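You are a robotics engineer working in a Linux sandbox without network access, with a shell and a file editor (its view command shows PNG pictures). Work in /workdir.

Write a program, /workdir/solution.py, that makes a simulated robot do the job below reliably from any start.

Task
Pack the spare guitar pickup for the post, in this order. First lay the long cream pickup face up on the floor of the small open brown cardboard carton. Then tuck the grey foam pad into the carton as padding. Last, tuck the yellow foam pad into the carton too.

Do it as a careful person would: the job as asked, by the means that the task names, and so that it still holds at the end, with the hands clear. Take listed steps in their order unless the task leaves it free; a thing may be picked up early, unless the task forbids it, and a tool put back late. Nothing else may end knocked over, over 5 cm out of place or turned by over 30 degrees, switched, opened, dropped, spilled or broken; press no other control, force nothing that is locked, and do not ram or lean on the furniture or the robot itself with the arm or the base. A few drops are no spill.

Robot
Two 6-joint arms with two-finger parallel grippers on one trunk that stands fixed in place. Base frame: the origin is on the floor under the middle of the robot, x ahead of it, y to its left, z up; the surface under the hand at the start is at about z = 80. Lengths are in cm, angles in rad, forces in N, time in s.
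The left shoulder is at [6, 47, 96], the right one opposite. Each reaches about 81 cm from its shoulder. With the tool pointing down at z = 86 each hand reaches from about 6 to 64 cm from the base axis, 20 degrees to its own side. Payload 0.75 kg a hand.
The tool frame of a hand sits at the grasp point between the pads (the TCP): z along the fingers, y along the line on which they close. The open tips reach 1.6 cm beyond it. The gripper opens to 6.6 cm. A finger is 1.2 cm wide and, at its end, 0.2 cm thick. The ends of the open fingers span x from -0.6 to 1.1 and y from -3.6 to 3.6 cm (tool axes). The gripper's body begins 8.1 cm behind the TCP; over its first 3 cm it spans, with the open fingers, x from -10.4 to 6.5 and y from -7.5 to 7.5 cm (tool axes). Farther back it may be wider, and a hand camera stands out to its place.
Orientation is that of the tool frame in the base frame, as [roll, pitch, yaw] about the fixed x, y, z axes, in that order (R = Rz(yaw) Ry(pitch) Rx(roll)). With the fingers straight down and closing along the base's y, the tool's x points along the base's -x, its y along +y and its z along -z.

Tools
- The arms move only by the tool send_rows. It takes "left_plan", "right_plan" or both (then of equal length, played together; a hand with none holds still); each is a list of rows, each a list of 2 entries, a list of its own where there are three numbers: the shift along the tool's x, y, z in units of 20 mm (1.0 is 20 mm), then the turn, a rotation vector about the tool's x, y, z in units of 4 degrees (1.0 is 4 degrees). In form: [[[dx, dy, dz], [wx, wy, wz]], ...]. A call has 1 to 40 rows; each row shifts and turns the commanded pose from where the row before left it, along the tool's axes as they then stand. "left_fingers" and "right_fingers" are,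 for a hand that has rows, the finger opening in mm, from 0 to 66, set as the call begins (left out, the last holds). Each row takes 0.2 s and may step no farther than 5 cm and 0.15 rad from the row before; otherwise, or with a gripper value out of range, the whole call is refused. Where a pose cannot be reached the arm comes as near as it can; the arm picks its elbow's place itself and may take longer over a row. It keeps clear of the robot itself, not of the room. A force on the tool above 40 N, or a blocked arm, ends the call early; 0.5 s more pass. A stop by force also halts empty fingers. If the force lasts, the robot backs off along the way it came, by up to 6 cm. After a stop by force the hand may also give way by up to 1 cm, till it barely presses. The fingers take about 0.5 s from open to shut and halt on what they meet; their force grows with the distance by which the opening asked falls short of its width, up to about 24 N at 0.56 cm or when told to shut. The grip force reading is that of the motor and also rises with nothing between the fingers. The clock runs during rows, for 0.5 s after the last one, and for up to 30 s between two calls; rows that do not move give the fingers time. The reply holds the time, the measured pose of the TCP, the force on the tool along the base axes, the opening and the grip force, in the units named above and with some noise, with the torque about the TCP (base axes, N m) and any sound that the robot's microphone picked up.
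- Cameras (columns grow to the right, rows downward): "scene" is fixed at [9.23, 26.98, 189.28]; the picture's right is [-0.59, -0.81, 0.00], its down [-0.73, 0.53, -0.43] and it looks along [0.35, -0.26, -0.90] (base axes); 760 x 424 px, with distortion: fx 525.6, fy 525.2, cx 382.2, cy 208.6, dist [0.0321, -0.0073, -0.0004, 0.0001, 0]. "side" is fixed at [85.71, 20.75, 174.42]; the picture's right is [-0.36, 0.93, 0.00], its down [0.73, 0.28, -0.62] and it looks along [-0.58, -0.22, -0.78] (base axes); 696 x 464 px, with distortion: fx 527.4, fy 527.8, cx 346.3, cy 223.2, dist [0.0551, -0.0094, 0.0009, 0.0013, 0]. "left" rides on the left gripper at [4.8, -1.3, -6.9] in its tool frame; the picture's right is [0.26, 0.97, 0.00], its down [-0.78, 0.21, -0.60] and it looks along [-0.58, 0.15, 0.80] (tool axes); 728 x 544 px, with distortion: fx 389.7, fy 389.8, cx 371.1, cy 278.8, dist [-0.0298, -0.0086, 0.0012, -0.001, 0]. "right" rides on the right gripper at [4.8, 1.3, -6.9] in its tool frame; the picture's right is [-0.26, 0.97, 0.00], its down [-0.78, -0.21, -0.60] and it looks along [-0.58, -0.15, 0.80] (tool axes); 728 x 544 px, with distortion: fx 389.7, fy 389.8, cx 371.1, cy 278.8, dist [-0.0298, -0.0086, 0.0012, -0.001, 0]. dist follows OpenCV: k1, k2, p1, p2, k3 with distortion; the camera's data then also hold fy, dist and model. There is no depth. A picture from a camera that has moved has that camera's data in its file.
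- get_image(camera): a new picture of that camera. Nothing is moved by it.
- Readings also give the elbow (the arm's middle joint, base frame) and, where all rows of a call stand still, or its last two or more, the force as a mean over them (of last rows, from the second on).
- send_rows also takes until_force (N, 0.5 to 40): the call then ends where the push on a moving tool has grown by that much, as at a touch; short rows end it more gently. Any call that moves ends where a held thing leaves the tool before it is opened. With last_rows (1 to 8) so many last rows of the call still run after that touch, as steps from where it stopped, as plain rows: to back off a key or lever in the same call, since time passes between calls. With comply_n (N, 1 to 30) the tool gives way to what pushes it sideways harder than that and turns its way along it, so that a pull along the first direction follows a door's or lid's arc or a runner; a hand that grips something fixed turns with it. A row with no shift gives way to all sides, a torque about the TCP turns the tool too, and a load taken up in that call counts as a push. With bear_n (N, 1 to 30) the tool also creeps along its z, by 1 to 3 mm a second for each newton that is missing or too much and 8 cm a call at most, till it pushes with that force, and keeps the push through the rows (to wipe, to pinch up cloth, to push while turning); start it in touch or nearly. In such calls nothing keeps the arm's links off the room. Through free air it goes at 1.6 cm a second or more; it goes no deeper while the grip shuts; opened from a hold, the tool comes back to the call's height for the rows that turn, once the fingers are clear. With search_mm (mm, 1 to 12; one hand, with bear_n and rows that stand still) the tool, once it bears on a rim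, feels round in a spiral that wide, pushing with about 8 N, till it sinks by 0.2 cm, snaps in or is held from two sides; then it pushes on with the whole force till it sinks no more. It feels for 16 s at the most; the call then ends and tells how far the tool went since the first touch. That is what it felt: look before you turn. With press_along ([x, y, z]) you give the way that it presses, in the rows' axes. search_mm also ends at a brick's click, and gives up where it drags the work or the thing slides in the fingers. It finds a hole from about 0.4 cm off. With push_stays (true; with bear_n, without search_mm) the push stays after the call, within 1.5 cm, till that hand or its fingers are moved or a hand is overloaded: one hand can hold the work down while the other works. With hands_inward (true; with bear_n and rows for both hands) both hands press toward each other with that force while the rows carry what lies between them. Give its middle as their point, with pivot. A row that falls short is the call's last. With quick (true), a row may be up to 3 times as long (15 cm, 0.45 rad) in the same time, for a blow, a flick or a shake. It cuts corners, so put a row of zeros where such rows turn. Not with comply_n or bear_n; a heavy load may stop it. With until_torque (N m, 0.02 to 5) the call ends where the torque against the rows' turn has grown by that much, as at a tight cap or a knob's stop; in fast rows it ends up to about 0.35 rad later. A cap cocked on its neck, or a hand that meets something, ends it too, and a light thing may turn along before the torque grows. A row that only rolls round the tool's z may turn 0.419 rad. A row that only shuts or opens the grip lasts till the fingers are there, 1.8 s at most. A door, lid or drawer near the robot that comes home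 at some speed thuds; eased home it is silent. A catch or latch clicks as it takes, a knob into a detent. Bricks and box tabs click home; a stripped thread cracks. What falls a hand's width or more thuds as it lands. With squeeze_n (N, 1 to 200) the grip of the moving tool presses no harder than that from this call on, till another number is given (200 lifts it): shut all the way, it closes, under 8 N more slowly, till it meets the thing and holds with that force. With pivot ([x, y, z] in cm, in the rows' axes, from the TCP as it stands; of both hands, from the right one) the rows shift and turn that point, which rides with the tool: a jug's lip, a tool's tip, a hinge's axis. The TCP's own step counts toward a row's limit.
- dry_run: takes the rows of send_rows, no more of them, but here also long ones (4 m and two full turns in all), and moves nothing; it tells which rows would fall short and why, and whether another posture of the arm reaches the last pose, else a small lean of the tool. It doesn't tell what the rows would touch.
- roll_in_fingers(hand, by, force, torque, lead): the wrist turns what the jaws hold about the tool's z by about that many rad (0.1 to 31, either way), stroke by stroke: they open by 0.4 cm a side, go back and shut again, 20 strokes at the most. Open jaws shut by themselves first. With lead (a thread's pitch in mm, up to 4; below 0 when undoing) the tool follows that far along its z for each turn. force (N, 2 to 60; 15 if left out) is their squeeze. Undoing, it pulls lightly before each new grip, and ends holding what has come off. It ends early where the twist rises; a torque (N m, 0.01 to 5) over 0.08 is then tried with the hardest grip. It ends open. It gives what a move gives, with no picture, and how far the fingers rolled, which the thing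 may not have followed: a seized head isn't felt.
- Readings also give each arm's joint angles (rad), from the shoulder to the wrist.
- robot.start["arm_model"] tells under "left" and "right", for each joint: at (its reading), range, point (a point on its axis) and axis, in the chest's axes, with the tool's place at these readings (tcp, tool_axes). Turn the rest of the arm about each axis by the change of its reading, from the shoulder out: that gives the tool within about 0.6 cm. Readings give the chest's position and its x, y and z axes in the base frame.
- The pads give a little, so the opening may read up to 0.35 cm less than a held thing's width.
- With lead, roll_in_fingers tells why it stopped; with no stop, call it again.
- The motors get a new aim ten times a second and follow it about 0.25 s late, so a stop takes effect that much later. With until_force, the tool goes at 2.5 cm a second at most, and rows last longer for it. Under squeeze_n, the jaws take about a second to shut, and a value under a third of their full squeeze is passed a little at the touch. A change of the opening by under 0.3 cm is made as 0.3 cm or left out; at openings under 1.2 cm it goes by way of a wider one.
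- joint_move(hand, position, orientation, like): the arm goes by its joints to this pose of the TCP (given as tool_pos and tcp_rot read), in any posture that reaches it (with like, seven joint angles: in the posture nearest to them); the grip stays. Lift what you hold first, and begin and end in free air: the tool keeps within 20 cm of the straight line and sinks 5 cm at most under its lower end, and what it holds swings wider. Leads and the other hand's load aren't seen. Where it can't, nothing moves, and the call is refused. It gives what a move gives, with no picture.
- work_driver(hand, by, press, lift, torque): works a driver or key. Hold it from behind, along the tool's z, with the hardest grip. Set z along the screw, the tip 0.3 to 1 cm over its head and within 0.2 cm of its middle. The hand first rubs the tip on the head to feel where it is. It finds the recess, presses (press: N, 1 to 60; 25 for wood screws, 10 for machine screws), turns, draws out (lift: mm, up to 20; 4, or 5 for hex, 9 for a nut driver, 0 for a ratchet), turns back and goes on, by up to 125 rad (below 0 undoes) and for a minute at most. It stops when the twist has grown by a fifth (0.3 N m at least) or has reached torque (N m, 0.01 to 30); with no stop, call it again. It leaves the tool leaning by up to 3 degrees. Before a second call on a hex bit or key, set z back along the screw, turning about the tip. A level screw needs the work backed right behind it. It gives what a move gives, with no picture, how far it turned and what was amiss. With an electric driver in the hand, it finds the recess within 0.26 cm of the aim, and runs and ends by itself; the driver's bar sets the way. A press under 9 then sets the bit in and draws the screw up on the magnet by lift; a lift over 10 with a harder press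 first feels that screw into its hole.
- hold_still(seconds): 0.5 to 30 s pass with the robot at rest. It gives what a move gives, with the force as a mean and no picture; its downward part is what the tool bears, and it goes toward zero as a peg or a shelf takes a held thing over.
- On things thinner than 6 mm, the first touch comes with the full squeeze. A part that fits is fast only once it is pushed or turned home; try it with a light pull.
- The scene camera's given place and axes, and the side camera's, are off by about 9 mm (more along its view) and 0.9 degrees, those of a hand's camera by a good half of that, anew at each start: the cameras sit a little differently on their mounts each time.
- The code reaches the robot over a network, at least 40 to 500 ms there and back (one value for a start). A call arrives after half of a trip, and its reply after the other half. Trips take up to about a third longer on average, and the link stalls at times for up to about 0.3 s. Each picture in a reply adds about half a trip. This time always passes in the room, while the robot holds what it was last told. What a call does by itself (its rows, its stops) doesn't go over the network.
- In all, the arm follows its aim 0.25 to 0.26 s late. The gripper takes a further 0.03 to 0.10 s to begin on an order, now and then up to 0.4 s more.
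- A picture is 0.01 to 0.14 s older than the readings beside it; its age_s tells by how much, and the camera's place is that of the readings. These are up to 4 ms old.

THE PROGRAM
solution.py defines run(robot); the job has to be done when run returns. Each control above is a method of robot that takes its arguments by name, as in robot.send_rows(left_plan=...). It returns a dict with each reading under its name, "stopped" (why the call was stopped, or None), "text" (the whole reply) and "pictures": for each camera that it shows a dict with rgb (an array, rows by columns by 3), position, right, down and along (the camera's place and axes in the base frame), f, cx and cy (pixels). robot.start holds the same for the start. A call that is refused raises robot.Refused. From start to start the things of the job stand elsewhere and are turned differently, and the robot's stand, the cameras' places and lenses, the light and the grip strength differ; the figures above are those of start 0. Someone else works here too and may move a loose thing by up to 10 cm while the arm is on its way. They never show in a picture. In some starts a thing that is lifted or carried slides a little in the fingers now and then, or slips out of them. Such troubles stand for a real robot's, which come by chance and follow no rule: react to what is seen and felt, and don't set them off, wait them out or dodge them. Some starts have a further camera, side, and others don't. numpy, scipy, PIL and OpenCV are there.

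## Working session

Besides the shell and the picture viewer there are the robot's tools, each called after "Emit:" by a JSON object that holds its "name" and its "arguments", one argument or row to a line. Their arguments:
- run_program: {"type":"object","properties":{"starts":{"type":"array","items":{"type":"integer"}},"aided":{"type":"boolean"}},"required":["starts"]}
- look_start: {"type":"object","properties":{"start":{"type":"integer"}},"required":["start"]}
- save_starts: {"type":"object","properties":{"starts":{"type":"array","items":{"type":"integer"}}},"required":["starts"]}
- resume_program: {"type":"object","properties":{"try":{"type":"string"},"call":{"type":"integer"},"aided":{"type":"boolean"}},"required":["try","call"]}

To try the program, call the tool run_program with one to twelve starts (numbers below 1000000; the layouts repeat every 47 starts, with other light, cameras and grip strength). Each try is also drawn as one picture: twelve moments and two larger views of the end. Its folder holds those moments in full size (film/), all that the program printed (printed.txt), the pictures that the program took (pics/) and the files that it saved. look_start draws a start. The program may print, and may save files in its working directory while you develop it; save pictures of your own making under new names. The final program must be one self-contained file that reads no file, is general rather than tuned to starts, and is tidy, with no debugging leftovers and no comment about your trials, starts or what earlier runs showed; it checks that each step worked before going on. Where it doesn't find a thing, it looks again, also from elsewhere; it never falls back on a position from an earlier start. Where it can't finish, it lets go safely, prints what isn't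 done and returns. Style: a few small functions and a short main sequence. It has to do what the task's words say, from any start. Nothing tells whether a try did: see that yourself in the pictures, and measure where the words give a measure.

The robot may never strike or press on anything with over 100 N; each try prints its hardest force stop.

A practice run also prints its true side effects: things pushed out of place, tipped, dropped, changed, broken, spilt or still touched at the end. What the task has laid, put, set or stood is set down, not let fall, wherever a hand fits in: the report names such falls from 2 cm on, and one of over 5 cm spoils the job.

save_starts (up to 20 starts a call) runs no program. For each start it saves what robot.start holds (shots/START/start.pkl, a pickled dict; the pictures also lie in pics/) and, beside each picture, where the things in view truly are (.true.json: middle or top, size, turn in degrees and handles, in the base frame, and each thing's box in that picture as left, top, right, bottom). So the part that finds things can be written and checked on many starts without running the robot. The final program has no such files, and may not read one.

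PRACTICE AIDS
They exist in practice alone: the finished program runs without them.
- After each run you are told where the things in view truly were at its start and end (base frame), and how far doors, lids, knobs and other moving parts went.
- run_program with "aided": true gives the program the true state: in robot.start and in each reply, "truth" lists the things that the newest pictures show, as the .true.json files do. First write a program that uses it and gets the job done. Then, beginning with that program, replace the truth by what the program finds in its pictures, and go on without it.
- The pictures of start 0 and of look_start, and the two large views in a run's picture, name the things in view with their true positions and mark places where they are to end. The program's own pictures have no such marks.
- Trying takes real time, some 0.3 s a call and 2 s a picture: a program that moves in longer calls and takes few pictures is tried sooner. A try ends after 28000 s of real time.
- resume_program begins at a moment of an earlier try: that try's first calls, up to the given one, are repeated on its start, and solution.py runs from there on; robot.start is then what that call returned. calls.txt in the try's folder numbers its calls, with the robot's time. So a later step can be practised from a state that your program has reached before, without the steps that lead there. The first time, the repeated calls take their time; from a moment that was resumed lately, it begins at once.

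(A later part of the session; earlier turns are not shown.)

Emit:
{"name": "run_program", "arguments": {
  "starts": [16,63,110,29,85,38],
  "aided": true
}}

```text
start 16: the program ran to its end; ended at 149 s after 117 calls; force stops 0; side effects: none; picture: runs/051_start16/film.png
truly, at the start (base frame, cm): cream spare pickup middle [40.3, -18.1, 80.7], turned -14.0 degrees; screw box top [54.8, -1.7, 80.4], turned 103.0 degrees; grey foam cleaning pad middle [43.8, -10.0, 81.4]; open screw carton middle [54.8, -1.7, 81.8], turned 103.0 degrees; yellow foam wax applicator middle [34.4, -26.5, 81.4]; nine volt battery middle [36.5, -4.3, 80.8], turned -90.0 degrees; third tuning peg middle [64.8, 26.7, 83.3], turned to 0.0 degrees (shut 0.0, open 360.0); red test probe middle [69.5, 5.0, 80.6], turned -90.0 degrees; third string post middle [67.9, 26.7, 85.7], turned to 0.0 degrees (shut 0.0, open 360.0); black test probe middle [69.5, 13.0, 80.6], turned -90.0 degrees; second tuning peg middle [64.8, 30.1, 83.3], turned to 0.0 degrees (shut 0.0, open 360.0); second string post middle [67.9, 30.1, 85.7], turned to 0.0 degrees (shut 0.0, open 360.0); first tuning peg middle [64.8, 33.5, 83.3], turned to 0.0 degrees (shut 0.0, open 360.0)
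truly, at the end (base frame, cm): cream spare pickup middle [51.7, -4.7, 81.1], turned 101.0 degrees; screw box top [53.7, -3.4, 80.4], turned 100.0 degrees; grey foam cleaning pad middle [55.0, -5.4, 81.8]; open screw carton middle [53.7, -3.4, 81.8], turned 100.0 degrees; yellow foam wax applicator middle [53.9, 0.0, 81.9]; rubber stamp middle [60.0, -51.0, 83.9], turned -90.0 degrees; ink pad lid middle [58.5, -61.5, 81.4], turned to -0.0 degrees (shut 0.0, open 115.0); black ink pad middle [58.7, -61.5, 80.6], turned -90.0 degrees
truly, parts that move: third tuning peg turns from 0 (shut) to 360 (open) degrees: 0 at the start, 0 to 0 on the way, 0 at the end; third string post turns from 0 (shut) to 360 (open) degrees: 0 at the start, 0 to 0 on the way, 0 at the end; second tuning peg turns from 0 (shut) to 360 (open) degrees: 0 at the start, 0 to 0 on the way, 0 at the end; second string post turns from 0 (shut) to 360 (open) degrees: 0 at the start, 0 to 0 on the way, 0 at the end; first tuning peg turns from 0 (shut) to 360 (open) degrees: 0 at the start, 0 to 0 on the way, 0 at the end; ink pad lid turns from 0 (shut) to 115 (open) degrees: -0 at the start, -0 to -0 on the way, -0 at the end; control plate tone knob turns from 0 (shut) to 300 (open) degrees: 0 at the start, 0 to 0 on the way, 0 at the end; control plate volume knob turns from 0 (shut) to 300 (open) degrees: 0 at the start, 0 to 0 on the way, 0 at the end
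end t149 right TRUTH carton [53.7 -3.4] 100 z81.8 | pick [-0.93  2.2 ] z81.1 yaw1 top81.9 0 | grey [-2.2  -0.93] z81.8 yaw0 top83.2  | yell [ 3.31 -0.79] z81.9 yaw2 top83.4

start 63: the program ran to its end; ended at 359 s after 246 calls; force stops 1, the hardest at 40 N; side effects: none; picture: runs/051_start63/film.png
truly, at the start (base frame, cm): cream spare pickup middle [40.3, -18.1, 80.7], turned -14.0 degrees; screw box top [54.8, -1.7, 80.4], turned 103.0 degrees; grey foam cleaning pad middle [43.8, -10.0, 81.4]; open screw carton middle [54.8, -1.7, 81.8], turned 103.0 degrees; yellow foam wax applicator middle [34.4, -26.5, 81.4]; nine volt battery middle [36.5, -4.3, 80.8], turned -90.0 degrees; red test probe middle [69.5, 5.0, 80.6], turned -90.0 degrees; third tuning peg middle [64.8, 26.7, 83.3], turned to 0.0 degrees (shut 0.0, open 360.0); black test probe middle [69.5, 13.0, 80.6], turned -90.0 degrees; third string post middle [67.9, 26.7, 85.7], turned to 0.0 degrees (shut 0.0, open 360.0); white index card middle [63.0, -19.0, 80.0], turned -90.0 degrees; second tuning peg middle [64.8, 30.1, 83.3], turned to 0.0 degrees (shut 0.0, open 360.0); second string post middle [67.9, 30.1, 85.7], turned to 0.0 degrees (shut 0.0, open 360.0)
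truly, at the end (base frame, cm): cream spare pickup middle [54.4, -1.9, 81.1], turned 84.0 degrees; screw box top [56.7, -1.1, 80.4], turned 84.0 degrees; grey foam cleaning pad middle [57.2, -3.5, 81.8]; open screw carton middle [56.7, -1.1, 81.8], turned 84.0 degrees; yellow foam wax applicator middle [57.7, 1.8, 82.9]; rubber stamp middle [60.0, -51.0, 83.9], turned -90.0 degrees; ink pad lid middle [58.5, -61.5, 81.4], turned to -0.0 degrees (shut 0.0, open 115.0); black ink pad middle [58.7, -61.5, 80.6], turned -90.0 degrees
truly, parts that move: third tuning peg turns from 0 (shut) to 360 (open) degrees: 0 at the start, 0 to 0 on the way, 0 at the end; third string post turns from 0 (shut) to 360 (open) degrees: 0 at the start, 0 to 0 on the way, 0 at the end; second tuning peg turns from 0 (shut) to 360 (open) degrees: 0 at the start, 0 to 0 on the way, 0 at the end; second string post turns from 0 (shut) to 360 (open) degrees: 0 at the start, 0 to 0 on the way, 0 at the end; ink pad lid turns from 0 (shut) to 115 (open) degrees: -0 at the start, -0 to -0 on the way, -0 at the end; control plate tone knob turns from 0 (shut) to 300 (open) degrees: 0 at the start, 0 to 0 on the way, 0 at the end; control plate volume knob turns from 0 (shut) to 300 (open) degrees: 0 at the start, 0 to 0 on the way, 0 at the end; sixth string post turns from 0 (shut) to 360 (open) degrees: -0 at the start, -0 to -0 on the way, -0 at the end
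#73 Trying again: the right arm stopped: stopped in row 6 (right hand): the force on the tool passed its limit at 40 N (the readings are from after the stop); the commanded pose is now the measured one
#96 Trying again: the pickup is not where it was
#120 Trying again: the pickup is not where it was
#155 Trying again: the pickup is not where it was
#229 Trying again: the right arm cannot reach far enough
#232 Trying again: the right arm cannot reach far enough
#235 Trying again: the right arm cannot reach far enough
#238 Trying again: the right arm cannot reach far enough
#241 Trying again: the right arm cannot reach far enough
#244 The yellow pad will not settle any further in the carton.
end t359 right TRUTH carton [56.7 -1.1] 84 z81.8 | pick [-1.04  2.2 ] z81.1 yaw0 top81.9 0 | grey [-2.33 -0.75] z81.8 yaw-1 top83.2  | yell [ 2.99 -0.69] z82.9 yaw4 top85.3

start 110: the program ran to its end; ended at 179 s after 122 calls; force stops 0; side effects: none; picture: runs/051_start110/film.png
truly, at the start (base frame, cm): cream spare pickup middle [40.3, -18.1, 80.7], turned -14.0 degrees; screw box top [54.8, -1.7, 80.4], turned 103.0 degrees; grey foam cleaning pad middle [43.8, -10.0, 81.4]; open screw carton middle [54.8, -1.7, 81.8], turned 103.0 degrees; yellow foam wax applicator middle [34.4, -26.5, 81.4]; nine volt battery middle [36.5, -4.3, 80.8], turned -90.0 degrees
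truly, at the end (base frame, cm): cream spare pickup middle [51.5, -4.6, 81.2], turned 100.0 degrees; screw box top [53.6, -3.6, 80.4], turned 99.0 degrees; grey foam cleaning pad middle [54.9, -5.5, 81.8]; open screw carton middle [53.6, -3.6, 81.8], turned 99.0 degrees; yellow foam wax applicator middle [53.9, -0.2, 81.9]; rubber stamp middle [60.0, -51.0, 83.9], turned -90.0 degrees; ink pad lid middle [58.5, -61.5, 81.4], turned to -0.0 degrees (shut 0.0, open 115.0); black ink pad middle [58.7, -61.5, 80.6], turned -90.0 degrees
truly, parts that move: ink pad lid turns from 0 (shut) to 115 (open) degrees: -0 at the start, -0 to -0 on the way, -0 at the end; control plate tone knob turns from 0 (shut) to 300 (open) degrees: 0 at the start, 0 to 0 on the way, 0 at the end; third tuning peg turns from 0 (shut) to 360 (open) degrees: 0 at the start, 0 to 0 on the way, 0 at the end; control plate volume knob turns from 0 (shut) to 300 (open) degrees: 0 at the start, 0 to 0 on the way, 0 at the end; third string post turns from 0 (shut) to 360 (open) degrees: 0 at the start, 0 to 0 on the way, 0 at the end; sixth string post turns from 0 (shut) to 360 (open) degrees: -0 at the start, -0 to -0 on the way, -0 at the end; second tuning peg turns from 0 (shut) to 360 (open) degrees: 0 at the start, 0 to 0 on the way, 0 at the end; second string post turns from 0 (shut) to 360 (open) degrees: 0 at the start, 0 to 0 on the way, 0 at the end
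end t179 right TRUTH carton [53.6 -3.6] 99 z81.8 | pick [-0.66  2.23] z81.2 yaw1 top81.9 0 | grey [-2.08 -0.99] z81.8 yaw7 top83.2  | yell [ 3.31 -0.83] z81.9 yaw1 top83.4

start 29: the program ran to its end; ended at 260 s after 195 calls; force stops 0; side effects: screw box was pushed out of place; picture: runs/051_start29/film.png
truly, at the start (base frame, cm): cream spare pickup middle [26.3, -22.7, 80.7], turned 56.0 degrees; screw box top [47.0, 2.3, 80.4], turned 111.0 degrees; grey foam cleaning pad middle [32.7, 19.2, 81.4]; open screw carton middle [47.0, 2.3, 81.8], turned 111.0 degrees; yellow foam wax applicator middle [35.6, -28.7, 81.4]; nine volt battery middle [31.5, 3.6, 80.8], turned -90.0 degrees; white index card middle [58.0, -14.0, 80.0], turned -90.0 degrees; maple finish sample middle [62.0, -28.0, 80.6], turned -86.0 degrees
truly, at the end (base frame, cm): cream spare pickup middle [47.9, -3.8, 81.2], turned 91.0 degrees; screw box top [50.2, -2.8, 80.4], turned 91.0 degrees; grey foam cleaning pad middle [51.3, -5.1, 81.9]; open screw carton middle [50.2, -2.8, 81.8], turned 91.0 degrees; yellow foam wax applicator middle [51.1, -0.1, 81.8]; ink pad lid middle [53.5, -56.5, 81.4], turned to -0.0 degrees (shut 0.0, open 115.0); rubber stamp middle [55.0, -46.0, 83.9], turned -90.0 degrees; black ink pad middle [53.7, -56.5, 80.6], turned -90.0 degrees; first tuning peg middle [59.8, 38.5, 83.3], turned to 0.0 degrees (shut 0.0, open 360.0); second tuning peg middle [59.8, 35.1, 83.3], turned to 0.0 degrees (shut 0.0, open 360.0); third tuning peg middle [59.8, 31.7, 83.3], turned to 0.0 degrees (shut 0.0, open 360.0)
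truly, parts that move: first tuning peg turns from 0 (shut) to 360 (open) degrees: 0 at the start, 0 to 0 on the way, 0 at the end; second tuning peg turns from 0 (shut) to 360 (open) degrees: 0 at the start, 0 to 0 on the way, 0 at the end; first string post turns from 0 (shut) to 360 (open) degrees: 0 at the start, 0 to 0 on the way, 0 at the end; third tuning peg turns from 0 (shut) to 360 (open) degrees: 0 at the start, 0 to 0 on the way, 0 at the end; second string post turns from 0 (shut) to 360 (open) degrees: 0 at the start, 0 to 0 on the way, 0 at the end; ink pad lid turns from 0 (shut) to 115 (open) degrees: -0 at the start, -0 to -0 on the way, -0 at the end; third string post turns from 0 (shut) to 360 (open) degrees: 0 at the start, 0 to 0 on the way, 0 at the end; sixth string post turns from 0 (shut) to 360 (open) degrees: -0 at the start, -0 to -0 on the way, -0 at the end
#44 Trying again: the carton is not where it was
end t260 right TRUTH carton [50.2 -2.8] 91 z81.8 | pick [-0.96  2.32] z81.2 yaw-0 top81.9 0 | grey [-2.32 -1.06] z81.9 yaw0 top83.4  | yell [ 2.68 -0.95] z81.8 yaw-2 top83.4

start 85: the program ran to its end; ended at 206 s after 154 calls; force stops 0; side effects: none; picture: runs/051_start85/film.png
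truly, at the start (base frame, cm): cream spare pickup middle [34.5, 0.4, 80.7], turned -85.0 degrees; screw box top [33.5, 20.4, 80.4], turned -23.0 degrees; grey foam cleaning pad middle [39.5, 40.0, 81.4]; open screw carton middle [33.5, 20.4, 81.8], turned -23.0 degrees; yellow foam wax applicator middle [46.2, 8.9, 81.4]; nine volt battery middle [31.5, 29.9, 80.8], turned -90.0 degrees; third tuning peg middle [59.8, 31.7, 83.3], turned to 0.0 degrees (shut 0.0, open 360.0); white index card middle [58.0, -14.0, 80.0], turned -90.0 degrees; second tuning peg middle [59.9, 35.1, 83.3], turned to 0.0 degrees (shut 0.0, open 360.0); first tuning peg middle [59.9, 38.5, 83.3], turned to 0.0 degrees (shut 0.0, open 360.0); third string post middle [62.9, 31.7, 85.7], turned to 0.0 degrees (shut 0.0, open 360.0); second string post middle [62.9, 35.1, 85.7], turned to 0.0 degrees (shut 0.0, open 360.0); first string post middle [62.9, 38.5, 85.7], turned to 0.0 degrees (shut 0.0, open 360.0)
truly, at the end (base frame, cm): cream spare pickup middle [34.2, 21.3, 81.1], turned -22.0 degrees; screw box top [34.4, 18.8, 80.4], turned -22.0 degrees; grey foam cleaning pad middle [32.1, 18.8, 81.8]; open screw carton middle [34.4, 18.8, 81.8], turned -22.0 degrees; yellow foam wax applicator middle [37.1, 17.0, 82.6]; nine volt battery middle [31.5, 29.9, 80.8], turned -90.0 degrees; ink pad lid middle [53.5, -56.5, 81.4], turned to -0.0 degrees (shut 0.0, open 115.0); rubber stamp middle [55.0, -46.0, 83.9], turned -90.0 degrees; black ink pad middle [53.7, -56.5, 80.6], turned -90.0 degrees; first tuning peg middle [59.9, 38.5, 83.3], turned to 0.0 degrees (shut 0.0, open 360.0); second tuning peg middle [59.9, 35.1, 83.3], turned to 0.0 degrees (shut 0.0, open 360.0);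 first string post middle [62.9, 38.5, 85.7], turned to 0.0 degrees (shut 0.0, open 360.0); third tuning peg middle [59.8, 31.7, 83.3], turned to 0.0 degrees (shut 0.0, open 360.0)
truly, parts that move: third tuning peg turns from 0 (shut) to 360 (open) degrees: 0 at the start, 0 to 0 on the way, 0 at the end; second tuning peg turns from 0 (shut) to 360 (open) degrees: 0 at the start, 0 to 0 on the way, 0 at the end; first tuning peg turns from 0 (shut) to 360 (open) degrees: 0 at the start, 0 to 0 on the way, 0 at the end; third string post turns from 0 (shut) to 360 (open) degrees: 0 at the start, 0 to 0 on the way, 0 at the end; second string post turns from 0 (shut) to 360 (open) degrees: 0 at the start, 0 to 0 on the way, 0 at the end; first string post turns from 0 (shut) to 360 (open) degrees: 0 at the start, 0 to 0 on the way, 0 at the end; ink pad lid turns from 0 (shut) to 115 (open) degrees: -0 at the start, -0 to -0 on the way, -0 at the end; sixth string post turns from 0 (shut) to 360 (open) degrees: -0 at the start, -0 to -0 on the way, -0 at the end
#87 Trying again: the left arm stopped: stopped in row 2 (left hand): the held thing left the tool; the commanded pose is now the measured one
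end t206 left TRUTH carton [34.4 18.8] -22 z81.8 | pick [-1.12  2.24] z81.1 yaw-0 top81.9 0 | grey [-2.13 -0.86] z81.8 yaw-1 top83.2  | yell [ 3.18 -0.66] z82.6 yaw-0 top84.7

start 38: the program ran to its end; ended at 156 s after 126 calls; force stops 0; side effects: none; picture: runs/051_start38/film.png
truly, at the start (base frame, cm): cream spare pickup middle [34.5, 0.4, 80.7], turned -85.0 degrees; screw box top [33.5, 20.4, 80.4], turned -23.0 degrees; grey foam cleaning pad middle [39.5, 40.0, 81.4]; open screw carton middle [33.5, 20.4, 81.8], turned -23.0 degrees; yellow foam wax applicator middle [46.2, 8.9, 81.4]; rubber stamp middle [55.0, -46.0, 83.9], turned -90.0 degrees; ink pad lid middle [53.5, -56.5, 81.4], turned to -0.0 degrees (shut 0.0, open 115.0); black ink pad middle [53.7, -56.5, 80.6], turned -90.0 degrees; nine volt battery middle [31.5, 29.9, 80.8], turned -90.0 degrees; maple finish sample middle [62.0, -28.0, 80.6], turned -86.0 degrees; mahogany offcut middle [63.0, -69.0, 82.2], turned -90.0 degrees; open wax tin middle [71.0, -45.0, 81.0], turned -105.0 degrees; sanding block middle [71.0, -56.0, 81.5], turned 0.0 degrees; first tuning peg middle [59.8, 38.5, 83.3], turned to 0.0 degrees (shut 0.0, open 360.0); second tuning peg middle [59.8, 35.1, 83.3], turned to 0.0 degrees (shut 0.0, open 360.0); first string post middle [62.9, 38.5, 85.7], turned to 0.0 degrees (shut 0.0, open 360.0)
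truly, at the end (base frame, cm): cream spare pickup middle [33.8, 21.9, 81.1], turned -23.0 degrees; screw box top [33.9, 19.4, 80.4], turned -23.0 degrees; grey foam cleaning pad middle [31.5, 19.3, 81.8]; open screw carton middle [33.9, 19.4, 81.8], turned -23.0 degrees; yellow foam wax applicator middle [36.3, 17.5, 81.8]; nine volt battery middle [31.5, 29.9, 80.8], turned -90.0 degrees; ink pad lid middle [53.5, -56.5, 81.4], turned to -0.0 degrees (shut 0.0, open 115.0); rubber stamp middle [55.0, -46.0, 83.9], turned -90.0 degrees; black ink pad middle [53.7, -56.5, 80.6], turned -90.0 degrees; first tuning peg middle [59.8, 38.5, 83.3], turned to 0.0 degrees (shut 0.0, open 360.0); second tuning peg middle [59.8, 35.1, 83.3], turned to 0.0 degrees (shut 0.0, open 360.0); first string post middle [62.9, 38.5, 85.7], turned to 0.0 degrees (shut 0.0, open 360.0); third tuning peg middle [59.8, 31.7, 83.3], turned to 0.0 degrees (shut 0.0, open 360.0)
truly, parts that move: ink pad lid turns from 0 (shut) to 115 (open) degrees: -0 at the start, -0 to -0 on the way, -0 at the end; first tuning peg turns from 0 (shut) to 360 (open) degrees: 0 at the start, 0 to 0 on the way, 0 at the end; second tuning peg turns from 0 (shut) to 360 (open) degrees: 0 at the start, 0 to 0 on the way, 0 at the end; first string post turns from 0 (shut) to 360 (open) degrees: 0 at the start, 0 to 0 on the way, 0 at the end; third tuning peg turns from 0 (shut) to 360 (open) degrees: 0 at the start, 0 to 0 on the way, 0 at the end; second string post turns from 0 (shut) to 360 (open) degrees: 0 at the start, 0 to 0 on the way, 0 at the end; third string post turns from 0 (shut) to 360 (open) degrees: 0 at the start, 0 to 0 on the way, 0 at the end; fourth string post turns from 0 (shut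) to 360 (open) degrees: -0 at the start, -0 to -0 on the way, -0 at the end
end t156 left TRUTH carton [33.9 19.4] -23 z81.8 | pick [-1.07  2.26] z81.1 yaw-0 top81.9 0 | grey [-2.17 -1.03] z81.8 yaw1 top83.2  | yell [ 2.95 -0.81] z81.8 yaw3 top83.2
```

```bash
cd /workdir; awk -F'[# ]' '$2>=20 && $2<=125' runs/051_start63/log.txt | cut -c1-210
```

```text
#20 t32    hold pickup [-0.33  0.13  0.23] [ 2.  2. -1.] e1.00 s0.98 col0.47 in_hand [ 0.48 -0.    2.04] true [ 0.13 -0.11  1.38] 1
#20 t32 == put_in pickup 
#20 t32 == hover right  
#21 t37    r to [55.29 -1.46 86.18] err [-0.04  0.19 -0.35] rot 0.8 tilt 35 F [-28. -19.  -2.] o 1.75 9.4
#22 t37    hold pickup [ 0.27 -0.01 -0.23] [-0.  0. -0.] e1.00 s1.00 col0.96 in_hand [0.71 0.   1.71] true [0.4  0.06 1.46] 18
#22 t37    fit hover carton [54.73 -1.43 80.14] yaw 104 tilt 0.2 e0.00 s1.00 seen0.35
#23 t39    r to [55.33 -1.86 85.1 ] err [-0.08  0.23 -0.35] rot 0.5 tilt 35 F [24. 17. -2.] o 1.75 9.4
#24 t39    hold pickup [ 0.01 -0.01 -0.01] [-0.  0.  0.] e1.00 s1.00 col0.95 in_hand [ 0.54 -0.    2.03] true [0.43 0.08 1.46] 18
#24 t39    fit hover carton [54.79 -1.7  80.14] yaw 103 tilt 0.5 e0.20 s1.00 seen0.42
#25 t41    r to [55.39 -2.14 83.29] err [ 0.03  0.09 -0.05] rot 0.5 tilt 35 F [-25. -17.   0.] o 1.75 10.4
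#26 t42    r to [55.24 -2.8  82.84] err [-0.24 -0.15 -0.58] rot 0.7 tilt 35 F [31. 21. -6.] o 1.75 9.4
#27 t45    r to [55.24 -2.8  81.04] err [0.15 0.03 0.43] rot 0.6 tilt 35 F [-23. -16.   5.] o 1.71 11.8
#28 t45    pic o 1.71 TRUTH carton [54.8 -1.9] 102 z81.8 | pick [-1.2  -0.36] z81.5 yaw1 top82.7 14 [[55.4, -3.0, 81.5], 14]
#28 t45 == let_go right   
#29 t46    r to [55.24 -2.8  81.04] err [0.2  0.02 0.46] rot 0.6 tilt 35 F [-26. -17.   4.] o 2.69 0.0
#30 t46    pic o 2.69 TRUTH carton [54.5 -2. ] 102 z82.2 | pick [-1.03 -0.5 ] z81.5 yaw1 top82.4 6 [[55.2, -2.9, 81.5], 6]
#32 t52    r to [54.76 -6.28 86.14] err [0.23 0.08 0.25] rot 0.5 tilt 35 F [25. 17. -5.] o 2.45 0.1
#33 t52    pic o 2.45 TRUTH carton [54.1 -2.7] 99 z81.8 | pick [-1.11 -0.63] z81.1 yaw3 top81.9 0 [[54.9, -3.7, 81.1], 0]
#33 t52 == survey pickup
#34 t54    r to [53.76 -7.53 89.37] err [0.21 0.07 0.5 ] rot 0.8 tilt 27 F [25. 18. -0.] o 6.61 0.0
#35 t54    fit rec carton [53.96 -2.47 80.12] yaw 100 tilt 0.5 e0.98 s1.00 seen1.00 col0.90
#35 t54    fit rec pickup [54.84 -3.35 80.47] yaw 103 tilt 1.2 e1.00 s1.00 seen1.00 col0.79
#35 t54    lying pickup (array([-1.07, -0.66,  0.32]), array([1., 0.])) droop [ 0.6 -0.3  0. ] TRUTH carton [54.1 -2.7] 99 z81.8 | pick [-1.11 -0.63] z81.1 yaw3 top81.9 0
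#35 t54 == spread 
#36 t57    r to [56.37 -1.96 84.65] err [0.02 0.31 0.05] rot 0.1 tilt 33 F [-27. -21.   0.] o 0.0 25.7
#37 t59    r to [56.77 -1.89 81.4 ] err [0.24 0.3  1.14] rot 0.8 tilt 33 F [-0. -0.  6.] o 0.0 25.3
#38 t60    r to [56.43 -2.8  82.9 ] err [-0.11 -0.23 -0.84] rot 0.4 tilt 33 F [29. 21. -4.] o 0.0 25.9
#39 t62    r to [56.77 -1.89 81.4 ] err [-0.2  -0.37 -0.34] rot 0.9 tilt 33 F [-26. -20.   2.] o 0.0 25.7
#40 t64    r to [55.2  -2.16 81.4 ] err [-0.08 -0.06 -0.29] rot 0.6 tilt 27 F [-3. -4. -9.] o 0.0 26.0
#42 t66    pic o 3.18 TRUTH carton [54.2 -3. ] 99 z81.9 | pick [-0.74  2.34] z81.2 yaw0 top82.1 4 
#44 t69    r to [55.25 -2.04 87.  ] err [-0.03  0.   -0.13] rot 0.3 tilt 27 F [-4. -5. -8.] o 1.36 0.0
#44 t69 == survey pickup
#45 t71    r to [53.23 -8.32 89.34] err [0.02 0.06 0.39] rot 0.8 tilt 26 F [25. 17.  0.] o 6.61 0.1
#46 t71    fit rec carton [54.17 -2.57 80.12] yaw 100 tilt 0.3 e0.98 s1.00 seen1.00 col0.96
#46 t71    fit rec pickup [51.95 -2.44 79.04] yaw 101 tilt 13.9 e0.91 s0.95 seen1.00 col0.94
#46 t71    lying pickup (array([ 0.56,  2.14, -1.05]), array([ 9., 11.])) droop [ 0.47 -0.1   0.  ] TRUTH carton [54.2 -3. ] 99 z81.8 | pick [-0.76  2.25] z81.1 yaw0 top81.9 0
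#46 t71 == fetch pickup
#46 t71 == search 
#47 t76    r to [ 24.02 -49.98 100.  ] err [0.51 0.16 0.32] rot 3.2 tilt 0 F [12. -0.  4.] o 6.61 0.0
#50 t80    r to [ 34.84 -22.45 100.  ] err [-0.14 -0.19 -0.4 ] rot 0.4 tilt 0 F [-12. -10.  -8.] o 6.61 0.2
#52 t83    r to [ 24.02 -49.98 100.  ] err [0.38 0.12 0.61] rot 3.0 tilt 0 F [12. -0.  3.] o 6.61 0.0
#52 t83    where {'yellow pad': array([ 33.5, -26. ]), 'carton': array([54.15, -2.61]), 'grey pad': array([ 44.25, -11.  ]), 'pickup': array([51.25, -3.75])}
#53 t89    r to [51.82 -9.92 88.99] err [-0.18 -0.26 -0.57] rot 0.8 tilt 26 F [-23. -14.  -2.] o 6.61 0.1
#54 t89    fit rec pickup [51.97 -2.05 79.22] yaw 101 tilt 11.9 e1.00 s1.00 seen1.00 col0.92
#54 t89 == pick_up right pickup 
#55 t91    r to [52.   -5.89 86.22] err [-0.53 -0.42 -0.57] rot 1.7 tilt 31 F [-22. -15.   1.] o 6.61 0.0
#56 t91    fit rec pickup [52.2  -2.9  79.79] yaw 101 tilt 3.4 e0.86 s0.95 seen1.00 col0.79
#57 t93    r to [52.23 -5.15 84.09] err [0.02 0.04 0.01] rot 0.2 tilt 31 F [-22. -15.   2.] o 3.39 0.0
#58 t93    fit rec pickup [52.13 -2.73 79.73] yaw 101 tilt 4.2 e0.86 s0.94 seen1.00 col0.81
#58 t93 == drag right  
#59 t95    r to [52.13 -2.73 82.68] err [0.22 0.06 0.04] rot 0.3 tilt 31 F [-26. -20.   1.] o 0.0 26.1
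#60 t96    r to [52.13 -2.73 81.68] err [0.51 0.43 1.05] rot 1.7 tilt 31 F [7. 4. 5.] o 0.0 25.9
#61 t98    r to [52.13 -2.73 80.73] err [0.49 0.48 1.54] rot 2.1 tilt 31 F [20. 13. 14.] o 0.0 25.7
#62 t99    r to [53.24 -2.51 80.73] err [-0.02  0.59  1.57] rot 1.7 tilt 32 F [-25. -16.  12.] o 0.0 25.6
#63 t102    r to [53.22 -1.92 87.  ] err [-0.02 -0.42 -1.07] rot 1.2 tilt 34 F [-3. -2. -9.] o 0.0 26.0
#65 t105    r to [52.73 -6.47 86.73] err [-0.07 -0.03 -0.17] rot 0.2 tilt 31 F [26. 18. -3.] o 6.61 0.0
#66 t105    fit rec pickup [53.3  -3.44 80.48] yaw 104 tilt 0.7 e1.00 s1.00 seen1.00 col0.87
#67 t106    r to [53.34 -7.34 87.48] err [0.06 0.04 0.37] rot 0.5 tilt 31 F [-25. -15.  -2.] o 6.61 0.1
#68 t106    fit rec pickup [53.22 -3.53 80.55] yaw 104 tilt 0.5 e1.00 s1.00 seen1.00 col0.85
#69 t108    r to [53.25 -5.81 84.85] err [-0.06  0.11  0.09] rot 0.1 tilt 31 F [-24. -15.   1.] o 3.39 0.1
#70 t108    fit rec pickup [53.23 -3.45 80.54] yaw 104 tilt 0.0 e0.73 s0.96 seen1.00 col0.87
#71 t111    r to [53.23 -3.45 81.04] err [1.19 0.11 3.15] rot 3.0 tilt 31 F [-22. -21.  19.] o 3.43 1.1
#72 t112    r to [53.23 -4.35 82.54] err [-0.33  0.85  1.33] rot 1.1 tilt 31 F [18. 14.  1.] o 3.43 0.9
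#73 t114 TEXT stopped in row 6 (right hand): the force on the tool passed its limit at 40 N (the readings are from after the stop); the commanded pose is now the measured one []
#73 t114    r to [53.23 -3.45 81.04] err [0.49 0.13 3.09] rot 2.3 tilt 31 F [12.  7.  3.] o 3.39 0.2
#73 t114 >> Trying again: the right arm stopped: stopped in row 6 (right hand): the force on the tool passed its limit at 40 N (the readings are from after the stop); the commanded pose is now the measured one
#73 t114 == recover
#74 t116    r to [53.71 -3.32 88.  ] err [-0.83 -0.47 -1.78] rot 2.2 tilt 33 F [ 2.  2. -9.] o 3.39 0.1
#74 t116 == survey pickup
#75 t118    r to [53.25 -8.81 89.02] err [-0.47  0.11 -0.64] rot 0.5 tilt 29 F [23. 16. -1.] o 6.61 0.0
#76 t118    fit rec carton [55.84 -0.04 80.07] yaw 102 tilt 0.6 e1.00 s1.00 seen1.00 col0.77
#77 t120    r to [55.11 -6.34 88.93] err [-0.61  0.66 -1.15] rot 1.4 tilt 29 F [-24. -18.  -3.] o 6.61 0.1
#78 t120    fit rec carton [55.81 -0.3  80.07] yaw 101 tilt 0.3 e0.98 s1.00 seen1.00 col0.78
#78 t120    fit rec pickup [54.15 -1.42 80.45] yaw 104 tilt 0.8 e1.00 s1.00 seen1.00 col0.90
#78 t120    lying pickup (array([-0.79,  1.83,  0.37]), array([1., 0.])) droop [0.22 0.07 0.  ] TRUTH carton [55.8 -0.6] 100 z81.8 | pick [-0.81  1.77] z81.1 yaw3 top81.9 0
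#78 t120 == spread 
#79 t123    r to [57.22  0.51 84.58] err [ 0.02 -0.22 -0.15] rot 0.9 tilt 40 F [-22. -17.   3.] o 0.0 25.3
#80 t124    r to [57.22  0.51 81.45] err [0.1  0.06 0.07] rot 0.5 tilt 43 F [-12.  -8.   5.] o 0.0 26.2
#81 t125    r to [57.22  0.51 81.45] err [-0.1   0.03 -0.02] rot 0.3 tilt 43 F [-6. -4.  4.] o 0.0 25.4
#83 t132    pic o 2.69 TRUTH carton [56.  -0.6] 97 z81.9 | pick [-0.72  2.31] z81.2 yaw-1 top82.0 3 
#85 t136    r to [57.26  0.43 87.  ] err [-0.13 -0.1  -0.46] rot 0.5 tilt 44 F [ 5.  4. -8.] o 1.36 0.1
#85 t136 == survey pickup
#86 t139    r to [54.58 -7.59 88.58] err [0.11 0.01 0.39] rot 0.7 tilt 37 F [12.  9. -6.] o 6.54 0.0
#87 t139    fit rec carton [55.87 -0.59 80.1 ] yaw 96 tilt 0.4 e1.00 s1.00 seen1.00 col0.94
#87 t139    fit rec pickup [53.7   1.08 78.62] yaw 97 tilt 9.5 e1.00 s1.00 seen1.00 col0.83
#87 t139    lying pickup (array([ 1.87,  1.94, -1.5 ]), array([5., 8.])) droop [0.51 0.16 0.  ] TRUTH carton [55.8 -0.9] 96 z81.8 | pick [-0.78  2.19] z81.1 yaw-1 top81.9 0
#87 t139 == fetch pickup
#88 t144    r to [ 24.02 -49.98 100.  ] err [ 0.21 -0.13  0.52] rot 2.5 tilt 0 F [12. -1.  3.] o 6.54 0.0
#91 t149    r to [52.51 -9.22 89.85] err [-0.16  0.26  0.39] rot 0.7 tilt 25 F [-20. -14.  -3.] o 6.54 0.0
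#92 t149    fit rec pickup [53.62 -0.23 79.36] yaw 98 tilt 11.1 e1.00 s0.94 seen1.00 col0.86
#93 t151    r to [52.27 -5.89 88.67] err [-0.26  0.1   0.2 ] rot 0.5 tilt 25 F [-20. -15.  -0.] o 6.54 0.0
#94 t151    fit rec pickup [53.92 -0.16 78.97] yaw 100 tilt 14.4 e1.00 s1.00 seen1.00 col0.94
#94 t151 == pick_up right pickup 
#95 t153    r to [52.18 -3.9  85.97] err [-0.33  0.01 -0.31] rot 0.7 tilt 32 F [4. 2. 6.] o 6.54 0.0
#96 t153    fit rec pickup None
#96 t153 >> Trying again: the pickup is not where it was
#96 t153 == recover
#97 t156    r to [51.85 -3.89 88.  ] err [ 0.34 -0.05  0.17] rot 0.7 tilt 32 F [ -2.  -3. -10.] o 6.54 0.1
#97 t156 == survey pickup
#98 t157    r to [54.25 -7.66 88.62] err [0.15 0.15 0.46] rot 0.5 tilt 36 F [20. 14. -2.] o 6.54 0.0
#99 t157    fit rec carton [55.82 -0.55 80.07] yaw 97 tilt 0.0 e1.00 s1.00 seen1.00 col0.86
#99 t157    fit rec pickup [53.68  0.4  79.01] yaw 97 tilt 12.2 e1.00 s0.99 seen1.00 col0.88
#99 t157    lying pickup (array([ 1.19,  2.02, -1.06]), array([ 4., 11.])) droop [0.52 0.17 0.  ] TRUTH carton [55.8 -0.9] 96 z81.8 | pick [-0.78  2.19] z81.1 yaw-1 top81.9 0
#99 t157 == fetch pickup
#100 t162    r to [ 24.02 -49.98 100.  ] err [0.22 0.1  0.74] rot 2.3 tilt 0 F [12. -1.  4.] o 6.54 0.0
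#103 t168    r to [52.65 -6.68 87.54] err [-0.05 -0.27 -0.38] rot 0.3 tilt 32 F [-17. -14.   1.] o 6.54 0.1
#104 t168    fit rec pickup on its side [53.68 -2.57 80.98] yaw 94 tilt 6.7 e0.94 s0.97 seen1.00 col0.90
#105 t170    r to [51.71 -8.91 89.55] err [-0.15  0.26  0.22] rot 0.9 tilt 32 F [20. 13. -2.] o 6.54 0.0
#106 t170    fit rec pickup on its side [53.7  -2.   80.58] yaw 95 tilt 3.4 e0.94 s0.96 seen1.00 col0.94
#106 t170 == roll_over right  
#107 t173    r to [52.14 -5.06 87.58] err [ 0.05 -0.2  -0.33] rot 0.4 tilt 29 F [-19. -17.  -1.] o 6.54 0.0
#108 t173    fit rec pickup on its side [53.7  -2.22 80.68] yaw 95 tilt 3.2 e0.78 s0.95 seen1.00 col0.96
#109 t175    r to [52.82 -3.98 84.98] err [0.34 0.09 0.12] rot 0.3 tilt 29 F [-20. -16.   1.] o 3.15 0.0
#110 t175    fit rec pickup on its side [53.69 -2.42 80.81] yaw 94 tilt 4.3 e0.72 s0.94 seen1.00 col0.90
#110 t175 == drag right  
#111 t177    r to [53.69 -2.42 84.11] err [-0.35 -0.27 -0.28] rot 0.9 tilt 29 F [-22. -19.  -0.] o 0.0 25.7
#112 t178    r to [53.69 -2.42 83.11] err [0.17 0.03 0.05] rot 0.3 tilt 29 F [-21. -17.   2.] o 0.0 25.6
#113 t180    r to [53.69 -2.42 82.16] err [0.26 0.18 0.46] rot 1.1 tilt 29 F [10.  9.  9.] o 0.0 25.5
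#114 t181    r to [55.16 -2.31 82.16] err [-0.21  0.14  0.13] rot 0.2 tilt 29 F [-26. -20.   3.] o 0.0 25.8
#115 t184    r to [54.95 -2.16 87.  ] err [ 0.12 -0.13 -0.36] rot 0.5 tilt 29 F [26. 21. -3.] o 0.0 25.5
#117 t187    r to [53.45 -6.2  87.81] err [0.15 0.2  0.58] rot 1.0 tilt 33 F [24. 18. -2.] o 6.61 0.0
#118 t187    fit rec pickup on its side [53.76 -5.03 83.09] yaw 95 tilt 14.9 e0.89 s0.93 seen1.00 col0.92
#119 t189    r to [52.53 -8.91 90.09] err [0.1  0.07 0.08] rot 0.6 tilt 33 F [21. 14. -3.] o 6.61 0.0
#120 t189    fit rec pickup on its side None
#120 t189 >> Trying again: the pickup is not where it was
#120 t189 == recover
#121 t191    r to [52.63 -8.84 90.17] err [-0.05 -0.03  0.02] rot 0.1 tilt 33 F [14. 10. -4.] o 6.61 0.1
#121 t191 == survey pickup
#122 t192    r to [54.26 -7.66 88.57] err [-0.36 -0.22 -0.44] rot 1.0 tilt 36 F [-18. -12.   1.] o 6.61 0.0
#123 t192    fit rec carton [55.87 -0.46 80.1 ] yaw 97 tilt 0.2 e1.00 s1.00 seen1.00 col0.86
#123 t192    fit rec pickup [54.18 -1.36 80.49] yaw 100 tilt 2.0 e1.00 s0.97 seen1.00 col0.89
#123 t192    lying pickup (array([-0.67,  1.78,  0.41]), array([-2., -0.])) droop [0.33 0.22 0.  ] TRUTH carton [55.9 -0.9] 96 z81.8 | pick [-0.72  1.78] z81.1 yaw4 top81.9 0
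#123 t192 == spread 
#124 t194    r to [57.28  0.29 84.57] err [-0.26 -0.05 -0.25] rot 0.7 tilt 42 F [-21. -15.   4.] o 0.0 25.9
#125 t196    r to [57.28  0.29 81.42] err [-0.08  0.02 -0.2 ] rot 0.3 tilt 41 F [-14. -12.   4.] o 0.0 25.7
```

```bash
cd /workdir/dev; cat pics.py; cat find.py; sed -n 110,262p vis.py
```

```text
import sys,glob,os,pickle,cv2,numpy as np
def picmap(run):
    calls=[l.split() for l in open(f'/workdir/runs/{run}/calls.txt')]
    ns=[int(c[0]) for c in calls if len(c)>3 and c[3].startswith('get_image')]
    fs=sorted(f for f in glob.glob(f'/workdir/runs/{run}/pics/*.png') if not os.path.basename(f).startswith('000'))
    if os.path.exists(f'/workdir/runs/{run}/log.pkl') and not os.path.exists(f'/workdir/runs/{run}/pics/001_scene.png') and int(os.path.basename(fs[0])[:3])>9:
        return dict(zip([l['n'] for l in pickle.load(open(f'/workdir/runs/{run}/log.pkl','rb'))],[f for f in fs if 'right' in f or 'left' in f]))
    return dict(zip(ns,fs))
if __name__=='__main__':
    cols,sc=int(sys.argv[1]),float(sys.argv[2]); ims=[]
    for a in sys.argv[3:]:
        if '_' in a: run=a; m=picmap(run); continue
        im=cv2.resize(cv2.imread(m[int(a)]),(int(728*sc),int(544*sc)),interpolation=cv2.INTER_AREA); cv2.putText(im,run[4:]+' '+a,(4,16),0,.5,(0,255,0),1); ims.append(im)
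    while len(ims)%cols: ims.append(ims[0]*0)
    cv2.imwrite('/tmp/m1.png',np.vstack([np.hstack(ims[i:i+cols]) for i in range(0,len(ims),cols)]))


# ---------------------------------------------------------------- finding

PLAIN = ((-0.3, 0.35), (-0.06, 0.06), (-0.08, 0.08))  # the colour of the bare bench
CELL = 0.25  # the grid of the map of the bench
MAP = np.stack(np.meshgrid(np.arange(16, 70, CELL), np.arange(-62, 62, CELL), indexing="ij"), -1)


def likeness(view, colour, faint=False):
    """How well each pixel suits a colour; a channel that is burnt out may stand for any brighter value."""
    burnt = np.moveaxis(view.burnt > 0.33, -1, 0) * (colour[0][0] > -0.3)
    least = r, g, b = np.moveaxis(np.log((view.rgb + 1) / view.bench), -1, 0)
    R, G, B = least + burnt
    like = view.bluish if faint else 1 - 0.25 * burnt.all(0)
    for (low, high), under, over, blur in zip(colour, (G, R - g, B - g), (g, r - G, b - G), (0.2, 0.07, 0.08)):
        like = like * (1 - np.maximum(low - under, over - high) / blur).clip(0, 1)
    return (like * (view.hidden == 0)).astype(np.float32)


def from_above(view, image, height):
    """An image redrawn on the map, as if all in it lay at one height over the bench."""
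    pixels = view.project(np.dstack([MAP, np.full(MAP.shape[:2], BENCH + height)]))
    return cv2.remap(image, pixels.clip(-9, 9000).astype(np.float32), None, cv2.INTER_LINEAR)


def overlay(plan, shape, yaw, inner, outer):
    """At every place of the map, the mean over a band that follows a shape's outline."""
    steps = np.arange(-34, 35) * CELL
    local = abs(np.stack(np.meshgrid(steps, steps, indexing="ij"), -1) @ turn(UP * yaw)[:2, :2])
    local -= np.array([shape.length, shape.width]) / 2 - shape.radius
    out = np.linalg.norm(local.clip(0), axis=-1) + local.max(-1).clip(None, 0) - shape.radius
    band = ((out > inner) & (out < outer)).astype(np.float32)
    return cv2.filter2D(plan, -1, band / band.sum(), borderType=cv2.BORDER_CONSTANT)


def candidates(view, shape, foot=0.0):
    """The likeliest places of a shape in a picture, as (score, pose)."""
    like = likeness(view, shape.colour, shape.faint)
    top = from_above(view, like, foot + shape.height)
    body, rim = (np.minimum(top, from_above(view, like, 0)), -0.7) if shape is CARTON else (top, -9)
    yaws = np.arange(0, np.pi, np.pi / 24)
    scores = np.array([overlay(top, shape, a, rim, 0) - 1.5 * overlay(body, shape, a, 0.4, 1.5) for a in yaws])
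    best, found = scores.max(0) - 0.04 * (abs(MAP[..., 0] - 40) - 15).clip(0), []
    for _ in range(3):
        i, j = np.unravel_index(best.argmax(), best.shape)
        found.append((best[i, j], flat([*MAP[i, j], BENCH + foot], yaws[scores[:, i, j].argmax()])))
        best[np.linalg.norm(MAP - MAP[i, j], axis=-1) < 0.7 * max(shape.length, shape.width)] = -1
    return found


def coloured(view, shape, T):
    """The share of a shape's top that shows its colour."""
    ring = outline(shape, 40)[0]
    rings = [ring * share for share in ((0.96,) if shape is CARTON else (0.5, 0.8))]
    pixels = view.project(carry(T, np.vstack(rings) + UP * shape.height))
    seen = view.shows(pixels)
    return sample(likeness(view, shape.colour, shape.faint), pixels[seen]).sum() / max(seen.sum(), 5)


def even(view, shape, T):
    """Whether a pad's top is lit alike from end to end; it is not where a tipped pad's side was taken for part of it."""
    strips = np.array([[[x, y, shape.height] for y in (-1.5, -0.5, 0.5, 1.5)] for x in (-1.5, 0, 1.5)])
    light = sample(view.rgb[..., 1], view.project(carry(T, strips))).mean(1)
    return light.min() > 0.9 * light.max()


def cover(view, shape, T, longer):
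    """Blanks a thing out of a picture."""
    ring = outline(shape._replace(length=shape.length + longer), 24)[0]
    view.hide(carry(T, np.vstack([ring, ring + UP * shape.height])), 6)


def recognise(view, shapes, guess, need=0.65, tint=0.3, radius=20, lean=0.06, lift=0.6, shift=3.0):
    """The best fit of one of the shapes near a guess or, failing that, elsewhere in the picture; None if there is none."""
    def guesses():
        for shape in shapes:
            yield shape, guess, (12, 7, 4)
            yield shape, guess, (40, 28, 20, 12, 7, 4)
            for score, T in candidates(view, shape, guess[2, 3] - BENCH):
                if score > 0.3 and apart(T, guess) < radius:
                    for yaw in (0, np.pi / 2) if shape.length < 1.52 * shape.width else (0,):
                        yield shape, aligned(T @ flat([0, 0, 0], yaw), guess), (28, 20, 12, 7, 4)

    best = None
    for shape, T, reaches in guesses():
        fit = fit_shape(view, shape, T, reaches, lean, lift, shift)
        likely = fit.seen > 0.3 and tilt_of(fit.pose) < 0.08 + 3.5 * lean and fit.pose[2, 3] > T[2, 3] - 3 * lift
        if likely and min(fit.ends, fit.sides) > need and coloured(view, shape, fit.pose) >= tint:
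            best, need = fit, min(fit.ends, fit.sides)
            if need > 0.85:
                break
    return best


def base_side(view, T):
    """The side, along its y, on which the dark base plate juts from the ends of a pickup that lies on its side."""
    darkest = cv2.erode(view.rgb.max(2), np.ones((7, 7)))
    ears = np.array([[x, 0.7, 1.15] for x in (-4.0, -3.8, 3.9, 4.1)])
    return min((1, -1), key=lambda side: sample(darkest, view.project(carry(T, ears * [1, side, 1]))).mean())
    side = np.diff(ring, axis=0)[np.searchsorted(run, s) - 1]
    side /= np.linalg.norm(side, axis=1)[:, None]
    zero = np.zeros(count)
    return np.c_[np.interp(s, run, ring[:, 0]), np.interp(s, run, ring[:, 1]), zero], np.c_[side[:, 1], -side[:, 0], zero]


# ---------------------------------------------------------------- pictures

class View:
    """A picture, its camera's pose and the pixels that hide what lies behind them."""

    def __init__(self, picture, place=None):
        self.lens = picture
        self.place = place
        if place is None:
            axes = np.array([picture["right"], picture["down"], picture["along"]]).T
            self.place = pose(picture["position"], Rotation.from_matrix(axes).as_matrix())
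        self.rgb = cv2.GaussianBlur(picture["rgb"].astype(np.float32), (0, 0), 0.8)
        self.hidden = np.zeros(self.rgb.shape[:2], np.uint8)

    def project(self, points, place=None):
        place = self.place if place is None else place
        q = (points - place[:3, 3]) @ place[:3, :3]
        depth = np.maximum(q[..., 2], 0.3)
        x, y = q[..., 0] / depth, q[..., 1] / depth
        k1, k2, p1, p2, k3 = self.lens.get("dist", [0] * 5)
        r = np.minimum(x * x + y * y, 2.0)
        gain = 1 + r * (k1 + r * (k2 + r * k3))
        u = x * gain + 2 * p1 * x * y + p2 * (r + 2 * x * x)
        v = y * gain + 2 * p2 * x * y + p1 * (r + 2 * y * y)
        f = self.lens["f"]
        return np.stack([f * u + self.lens["cx"], self.lens.get("fy", f) * v + self.lens["cy"]], -1)

    def shows(self, pixels):
        return sample(self.hidden, pixels, order=0, mode="constant", cval=1) == 0

    def hide(self, points, margin):
        hull = cv2.convexHull(self.project(points).clip(-9000, 9000).astype(np.int32))
        cv2.fillConvexPoly(self.hidden, hull, 1)
        cv2.polylines(self.hidden, [hull], True, 1, 2 * margin)

    @cached_property
    def bench(self):
        """The colour of the grey bench, as the white balance."""
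        pixels = self.rgb[::6, ::6][self.hidden[::6, ::6] == 0] + 1
        plain = pixels[(pixels.max(1) < 1.3 * pixels.min(1)) & (abs(pixels[:, 1] - 120) < 60)]
        return np.median(plain, 0) if len(plain) > 50 else np.full(3, 115.0)

    @cached_property
    def burnt(self):
        """How nearly each channel of each pixel is burnt out, from 0 to 1."""
        ceiling = np.percentile(self.rgb[::3, ::3], 99.8, axis=(0, 1)).clip(228, 252)
        return ((self.rgb - ceiling + 17) / 15).clip(0, 1)

    @cached_property
    def bluish(self):
        """How much bluer each pixel is than the hand's breadth of bench around it, from 0 to 1."""
        light = (self.rgb + 5) / self.bench
        blue = (128 + 500 * np.log(light[..., 2] / light[..., 0]) * (self.hidden == 0)).clip(0, 255)
        span = 2 * int(1.1 * self.lens["f"] / max(self.place[2, 3] - BENCH, 5)) + 1
        around = cv2.resize(cv2.medianBlur(blue[::4, ::4].astype(np.uint8), span), blue.shape[::-1])
        return ((blue - around) / 20).clip(0, 1)

    def contrast(self, shape):
        """A grey image in which a shape is brighter than what is around it."""
        light = self.rgb * (1 + shape.glare * self.burnt.min(2, keepdims=True)) / self.bench + 0.05
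        return (light ** shape.gamma / shape.gamma @ shape.mix).astype(np.float32)


def sample(image, pixels, order=1, mode="nearest", cval=0):
    return map_coordinates(image, [pixels[..., 1], pixels[..., 0]], order=order, mode=mode, cval=cval)


def find_edges(view, image, pixels, ahead, outside, reach):
    """Along each normal, the nearby place where the image falls most steeply outward."""
    normal = (ahead - pixels)[:, ::-1] * [1, -1]
    normal *= np.sign(((outside - pixels) * normal).sum(1))[:, None]
    normal /= np.linalg.norm(normal, axis=1)[:, None] + 1e-12
    steps = np.arange(-reach - 1.5, reach + 1.6, 0.5)
    line = pixels[:, None] + normal[:, None] * steps[:, None]
    values, seen = sample(image, line), view.shows(line)
    fall = (values[:, :-6] - values[:, 6:]) * (seen[:, :-6] & seen[:, 6:])
    best = (fall * (1 - 0.5 * (steps[3:-3] / reach) ** 2)).argmax(1)
    seen = view.shows(pixels + 2 * normal) & view.shows(pixels - 2 * normal)
    return pixels + normal * steps[3:-3][best][:, None], normal, seen, fall[np.arange(len(best)), best]


def fit_shape(view, shape, guess, reaches, lean, lift, shift):
    """Moves a shape from a guess onto its edges in the picture; lean, lift and shift are how far off the guess may be."""
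    image, x = view.contrast(shape), np.zeros(6)
    spread = np.array([shift, shift, lift, lean, lean, 0.5])
    ring, normal = outline(shape)
    for reach in reaches:
        T = nudged(guess, x)
        facing = ((carry(inv(T), view.place[:3, 3]) - ring) * normal).sum(1) > 0
        levels = [ring + UP * shape.height, ring + UP * np.where(facing, shape.foot, shape.height)[:, None]]
        points, other = levels[::-1] if shape.solid else levels
        pixels = [view.project(carry(T, points + 0.01 * d)) for d in (0, np.cross(UP, normal), normal)]
        edges, across, seen, fall = find_edges(view, image, *pixels, reach)

        def off(T, points):
            return ((view.project(carry(T, points)) - edges) * across).sum(1)

        def misses(x):
            miss = off(nudged(guess, x), points)[seen & (fall > 0.1)] / max(1.7, reach / 3.5)
            return np.r_[np.sign(miss) * np.sqrt(np.log1p(miss ** 2)) * min(1, 7 / reach), x / spread]

        if reach < 10:
            points = np.where((abs(off(T, other)) < abs(off(T, points)))[:, None], other, points)
        x = least_squares(misses, x, max_nfev=15).x
    met = seen & (fall > 0.1) & (abs(off(nudged(guess, x), points)) < 2.2)
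    ends = abs(normal[:, 0]) > 0.7
    return Fit(shape, nudged(guess, x), *[met[part].sum() / max(seen[part].sum(), 5) for part in (ends, ~ends)], seen.mean())


# ---------------------------------------------------------------- fingers

# Corners of the +y finger of a shut gripper, in tool axes: outer ridge, tip and far inner edge.
FINGER_EDGES = np.array([[[1.467, 1.463, -1.4], [0.835, 0.229, 1.6]],
                         [[0.835, 0.05, 1.6], [-0.154, 0.05, 1.6]],
                         [[-0.154, 0.044, 1.6], [-1.747, 0.472, -3.0]]])
FINGER_BODY = np.array([[0.835, 0.0, 1.6], [0.835, 0.23, 1.6], [-0.154, 0.0, 1.6], [-0.154, 0.23, 1.6],
                        [2.2, 0.6, -4.8], [2.2, 2.9, -4.8], [-2.4, 0.6, -4.8], [-2.4, 2.9, -4.8]])


def finger(points, opening, sign):
    return (points + [0, opening / 2, 0]) * [1, sign, 1]


def fit_mount(view, opening):
    """The hand camera's true place in the tool frame, from the outline of the open fingers."""
    t = np.linspace(0.1, 0.9, 12)[:, None, None]
    a, b = FINGER_EDGES[:, 0], FINGER_EDGES[:, 1]
    along, inner = (a + (b - a) * t).reshape(-1, 3), np.array([0.2, 0.5, -0.5])
    points = np.vstack([finger(along, opening, s) for s in (1, -1)])
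    ahead = np.vstack([finger((a + (b - a) * (t + 0.001)).reshape(-1, 3), opening, s) for s in (1, -1)])
    outside = np.vstack([finger(along + 0.01 * (along - inner), opening, s) for s in (1, -1)])
    image = -np.log(view.rgb.max(2).clip(25, 110))
    normal = find_edges(view, image, *[view.project(p) for p in (points, ahead, outside)], 4)[1]
    shifts = np.stack(np.meshgrid(*[np.arange(-2, 2.01, 0.125)] * 3), -1).reshape(-1, 3)
    pixels, soft = view.project(points - shifts[:, None]), cv2.GaussianBlur(image, (0, 0), 3)
    score = (sample(soft, pixels - 7 * normal) - sample(soft, pixels + 7 * normal)).clip(-0.5, 0.5).mean(1)
    guess, x = pose(shifts[score.argmax()]) @ view.place, np.zeros(6)
    for reach in (16, 10, 6, 4):
        pixels = [view.project(p, nudged(guess, x)) for p in (points, ahead, outside)]
        edges, across, seen, fall = find_edges(view, image, *pixels, reach)

        def misses(x):
            miss = ((view.project(points, nudged(guess, x)) - edges) * across).sum(1)
            return np.r_[miss[seen & (fall > 0.12)], x[3:] / 0.01]

        x = least_squares(misses, x, loss="soft_l1").x
    return nudged(guess, x), (abs(misses(x)[:-3]) < 1).sum() / len(points)
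```

```bash
cd /workdir/dev; python3 pics.py 2 1 051_start63 35 46 78 87
```

```text
(no output)
```

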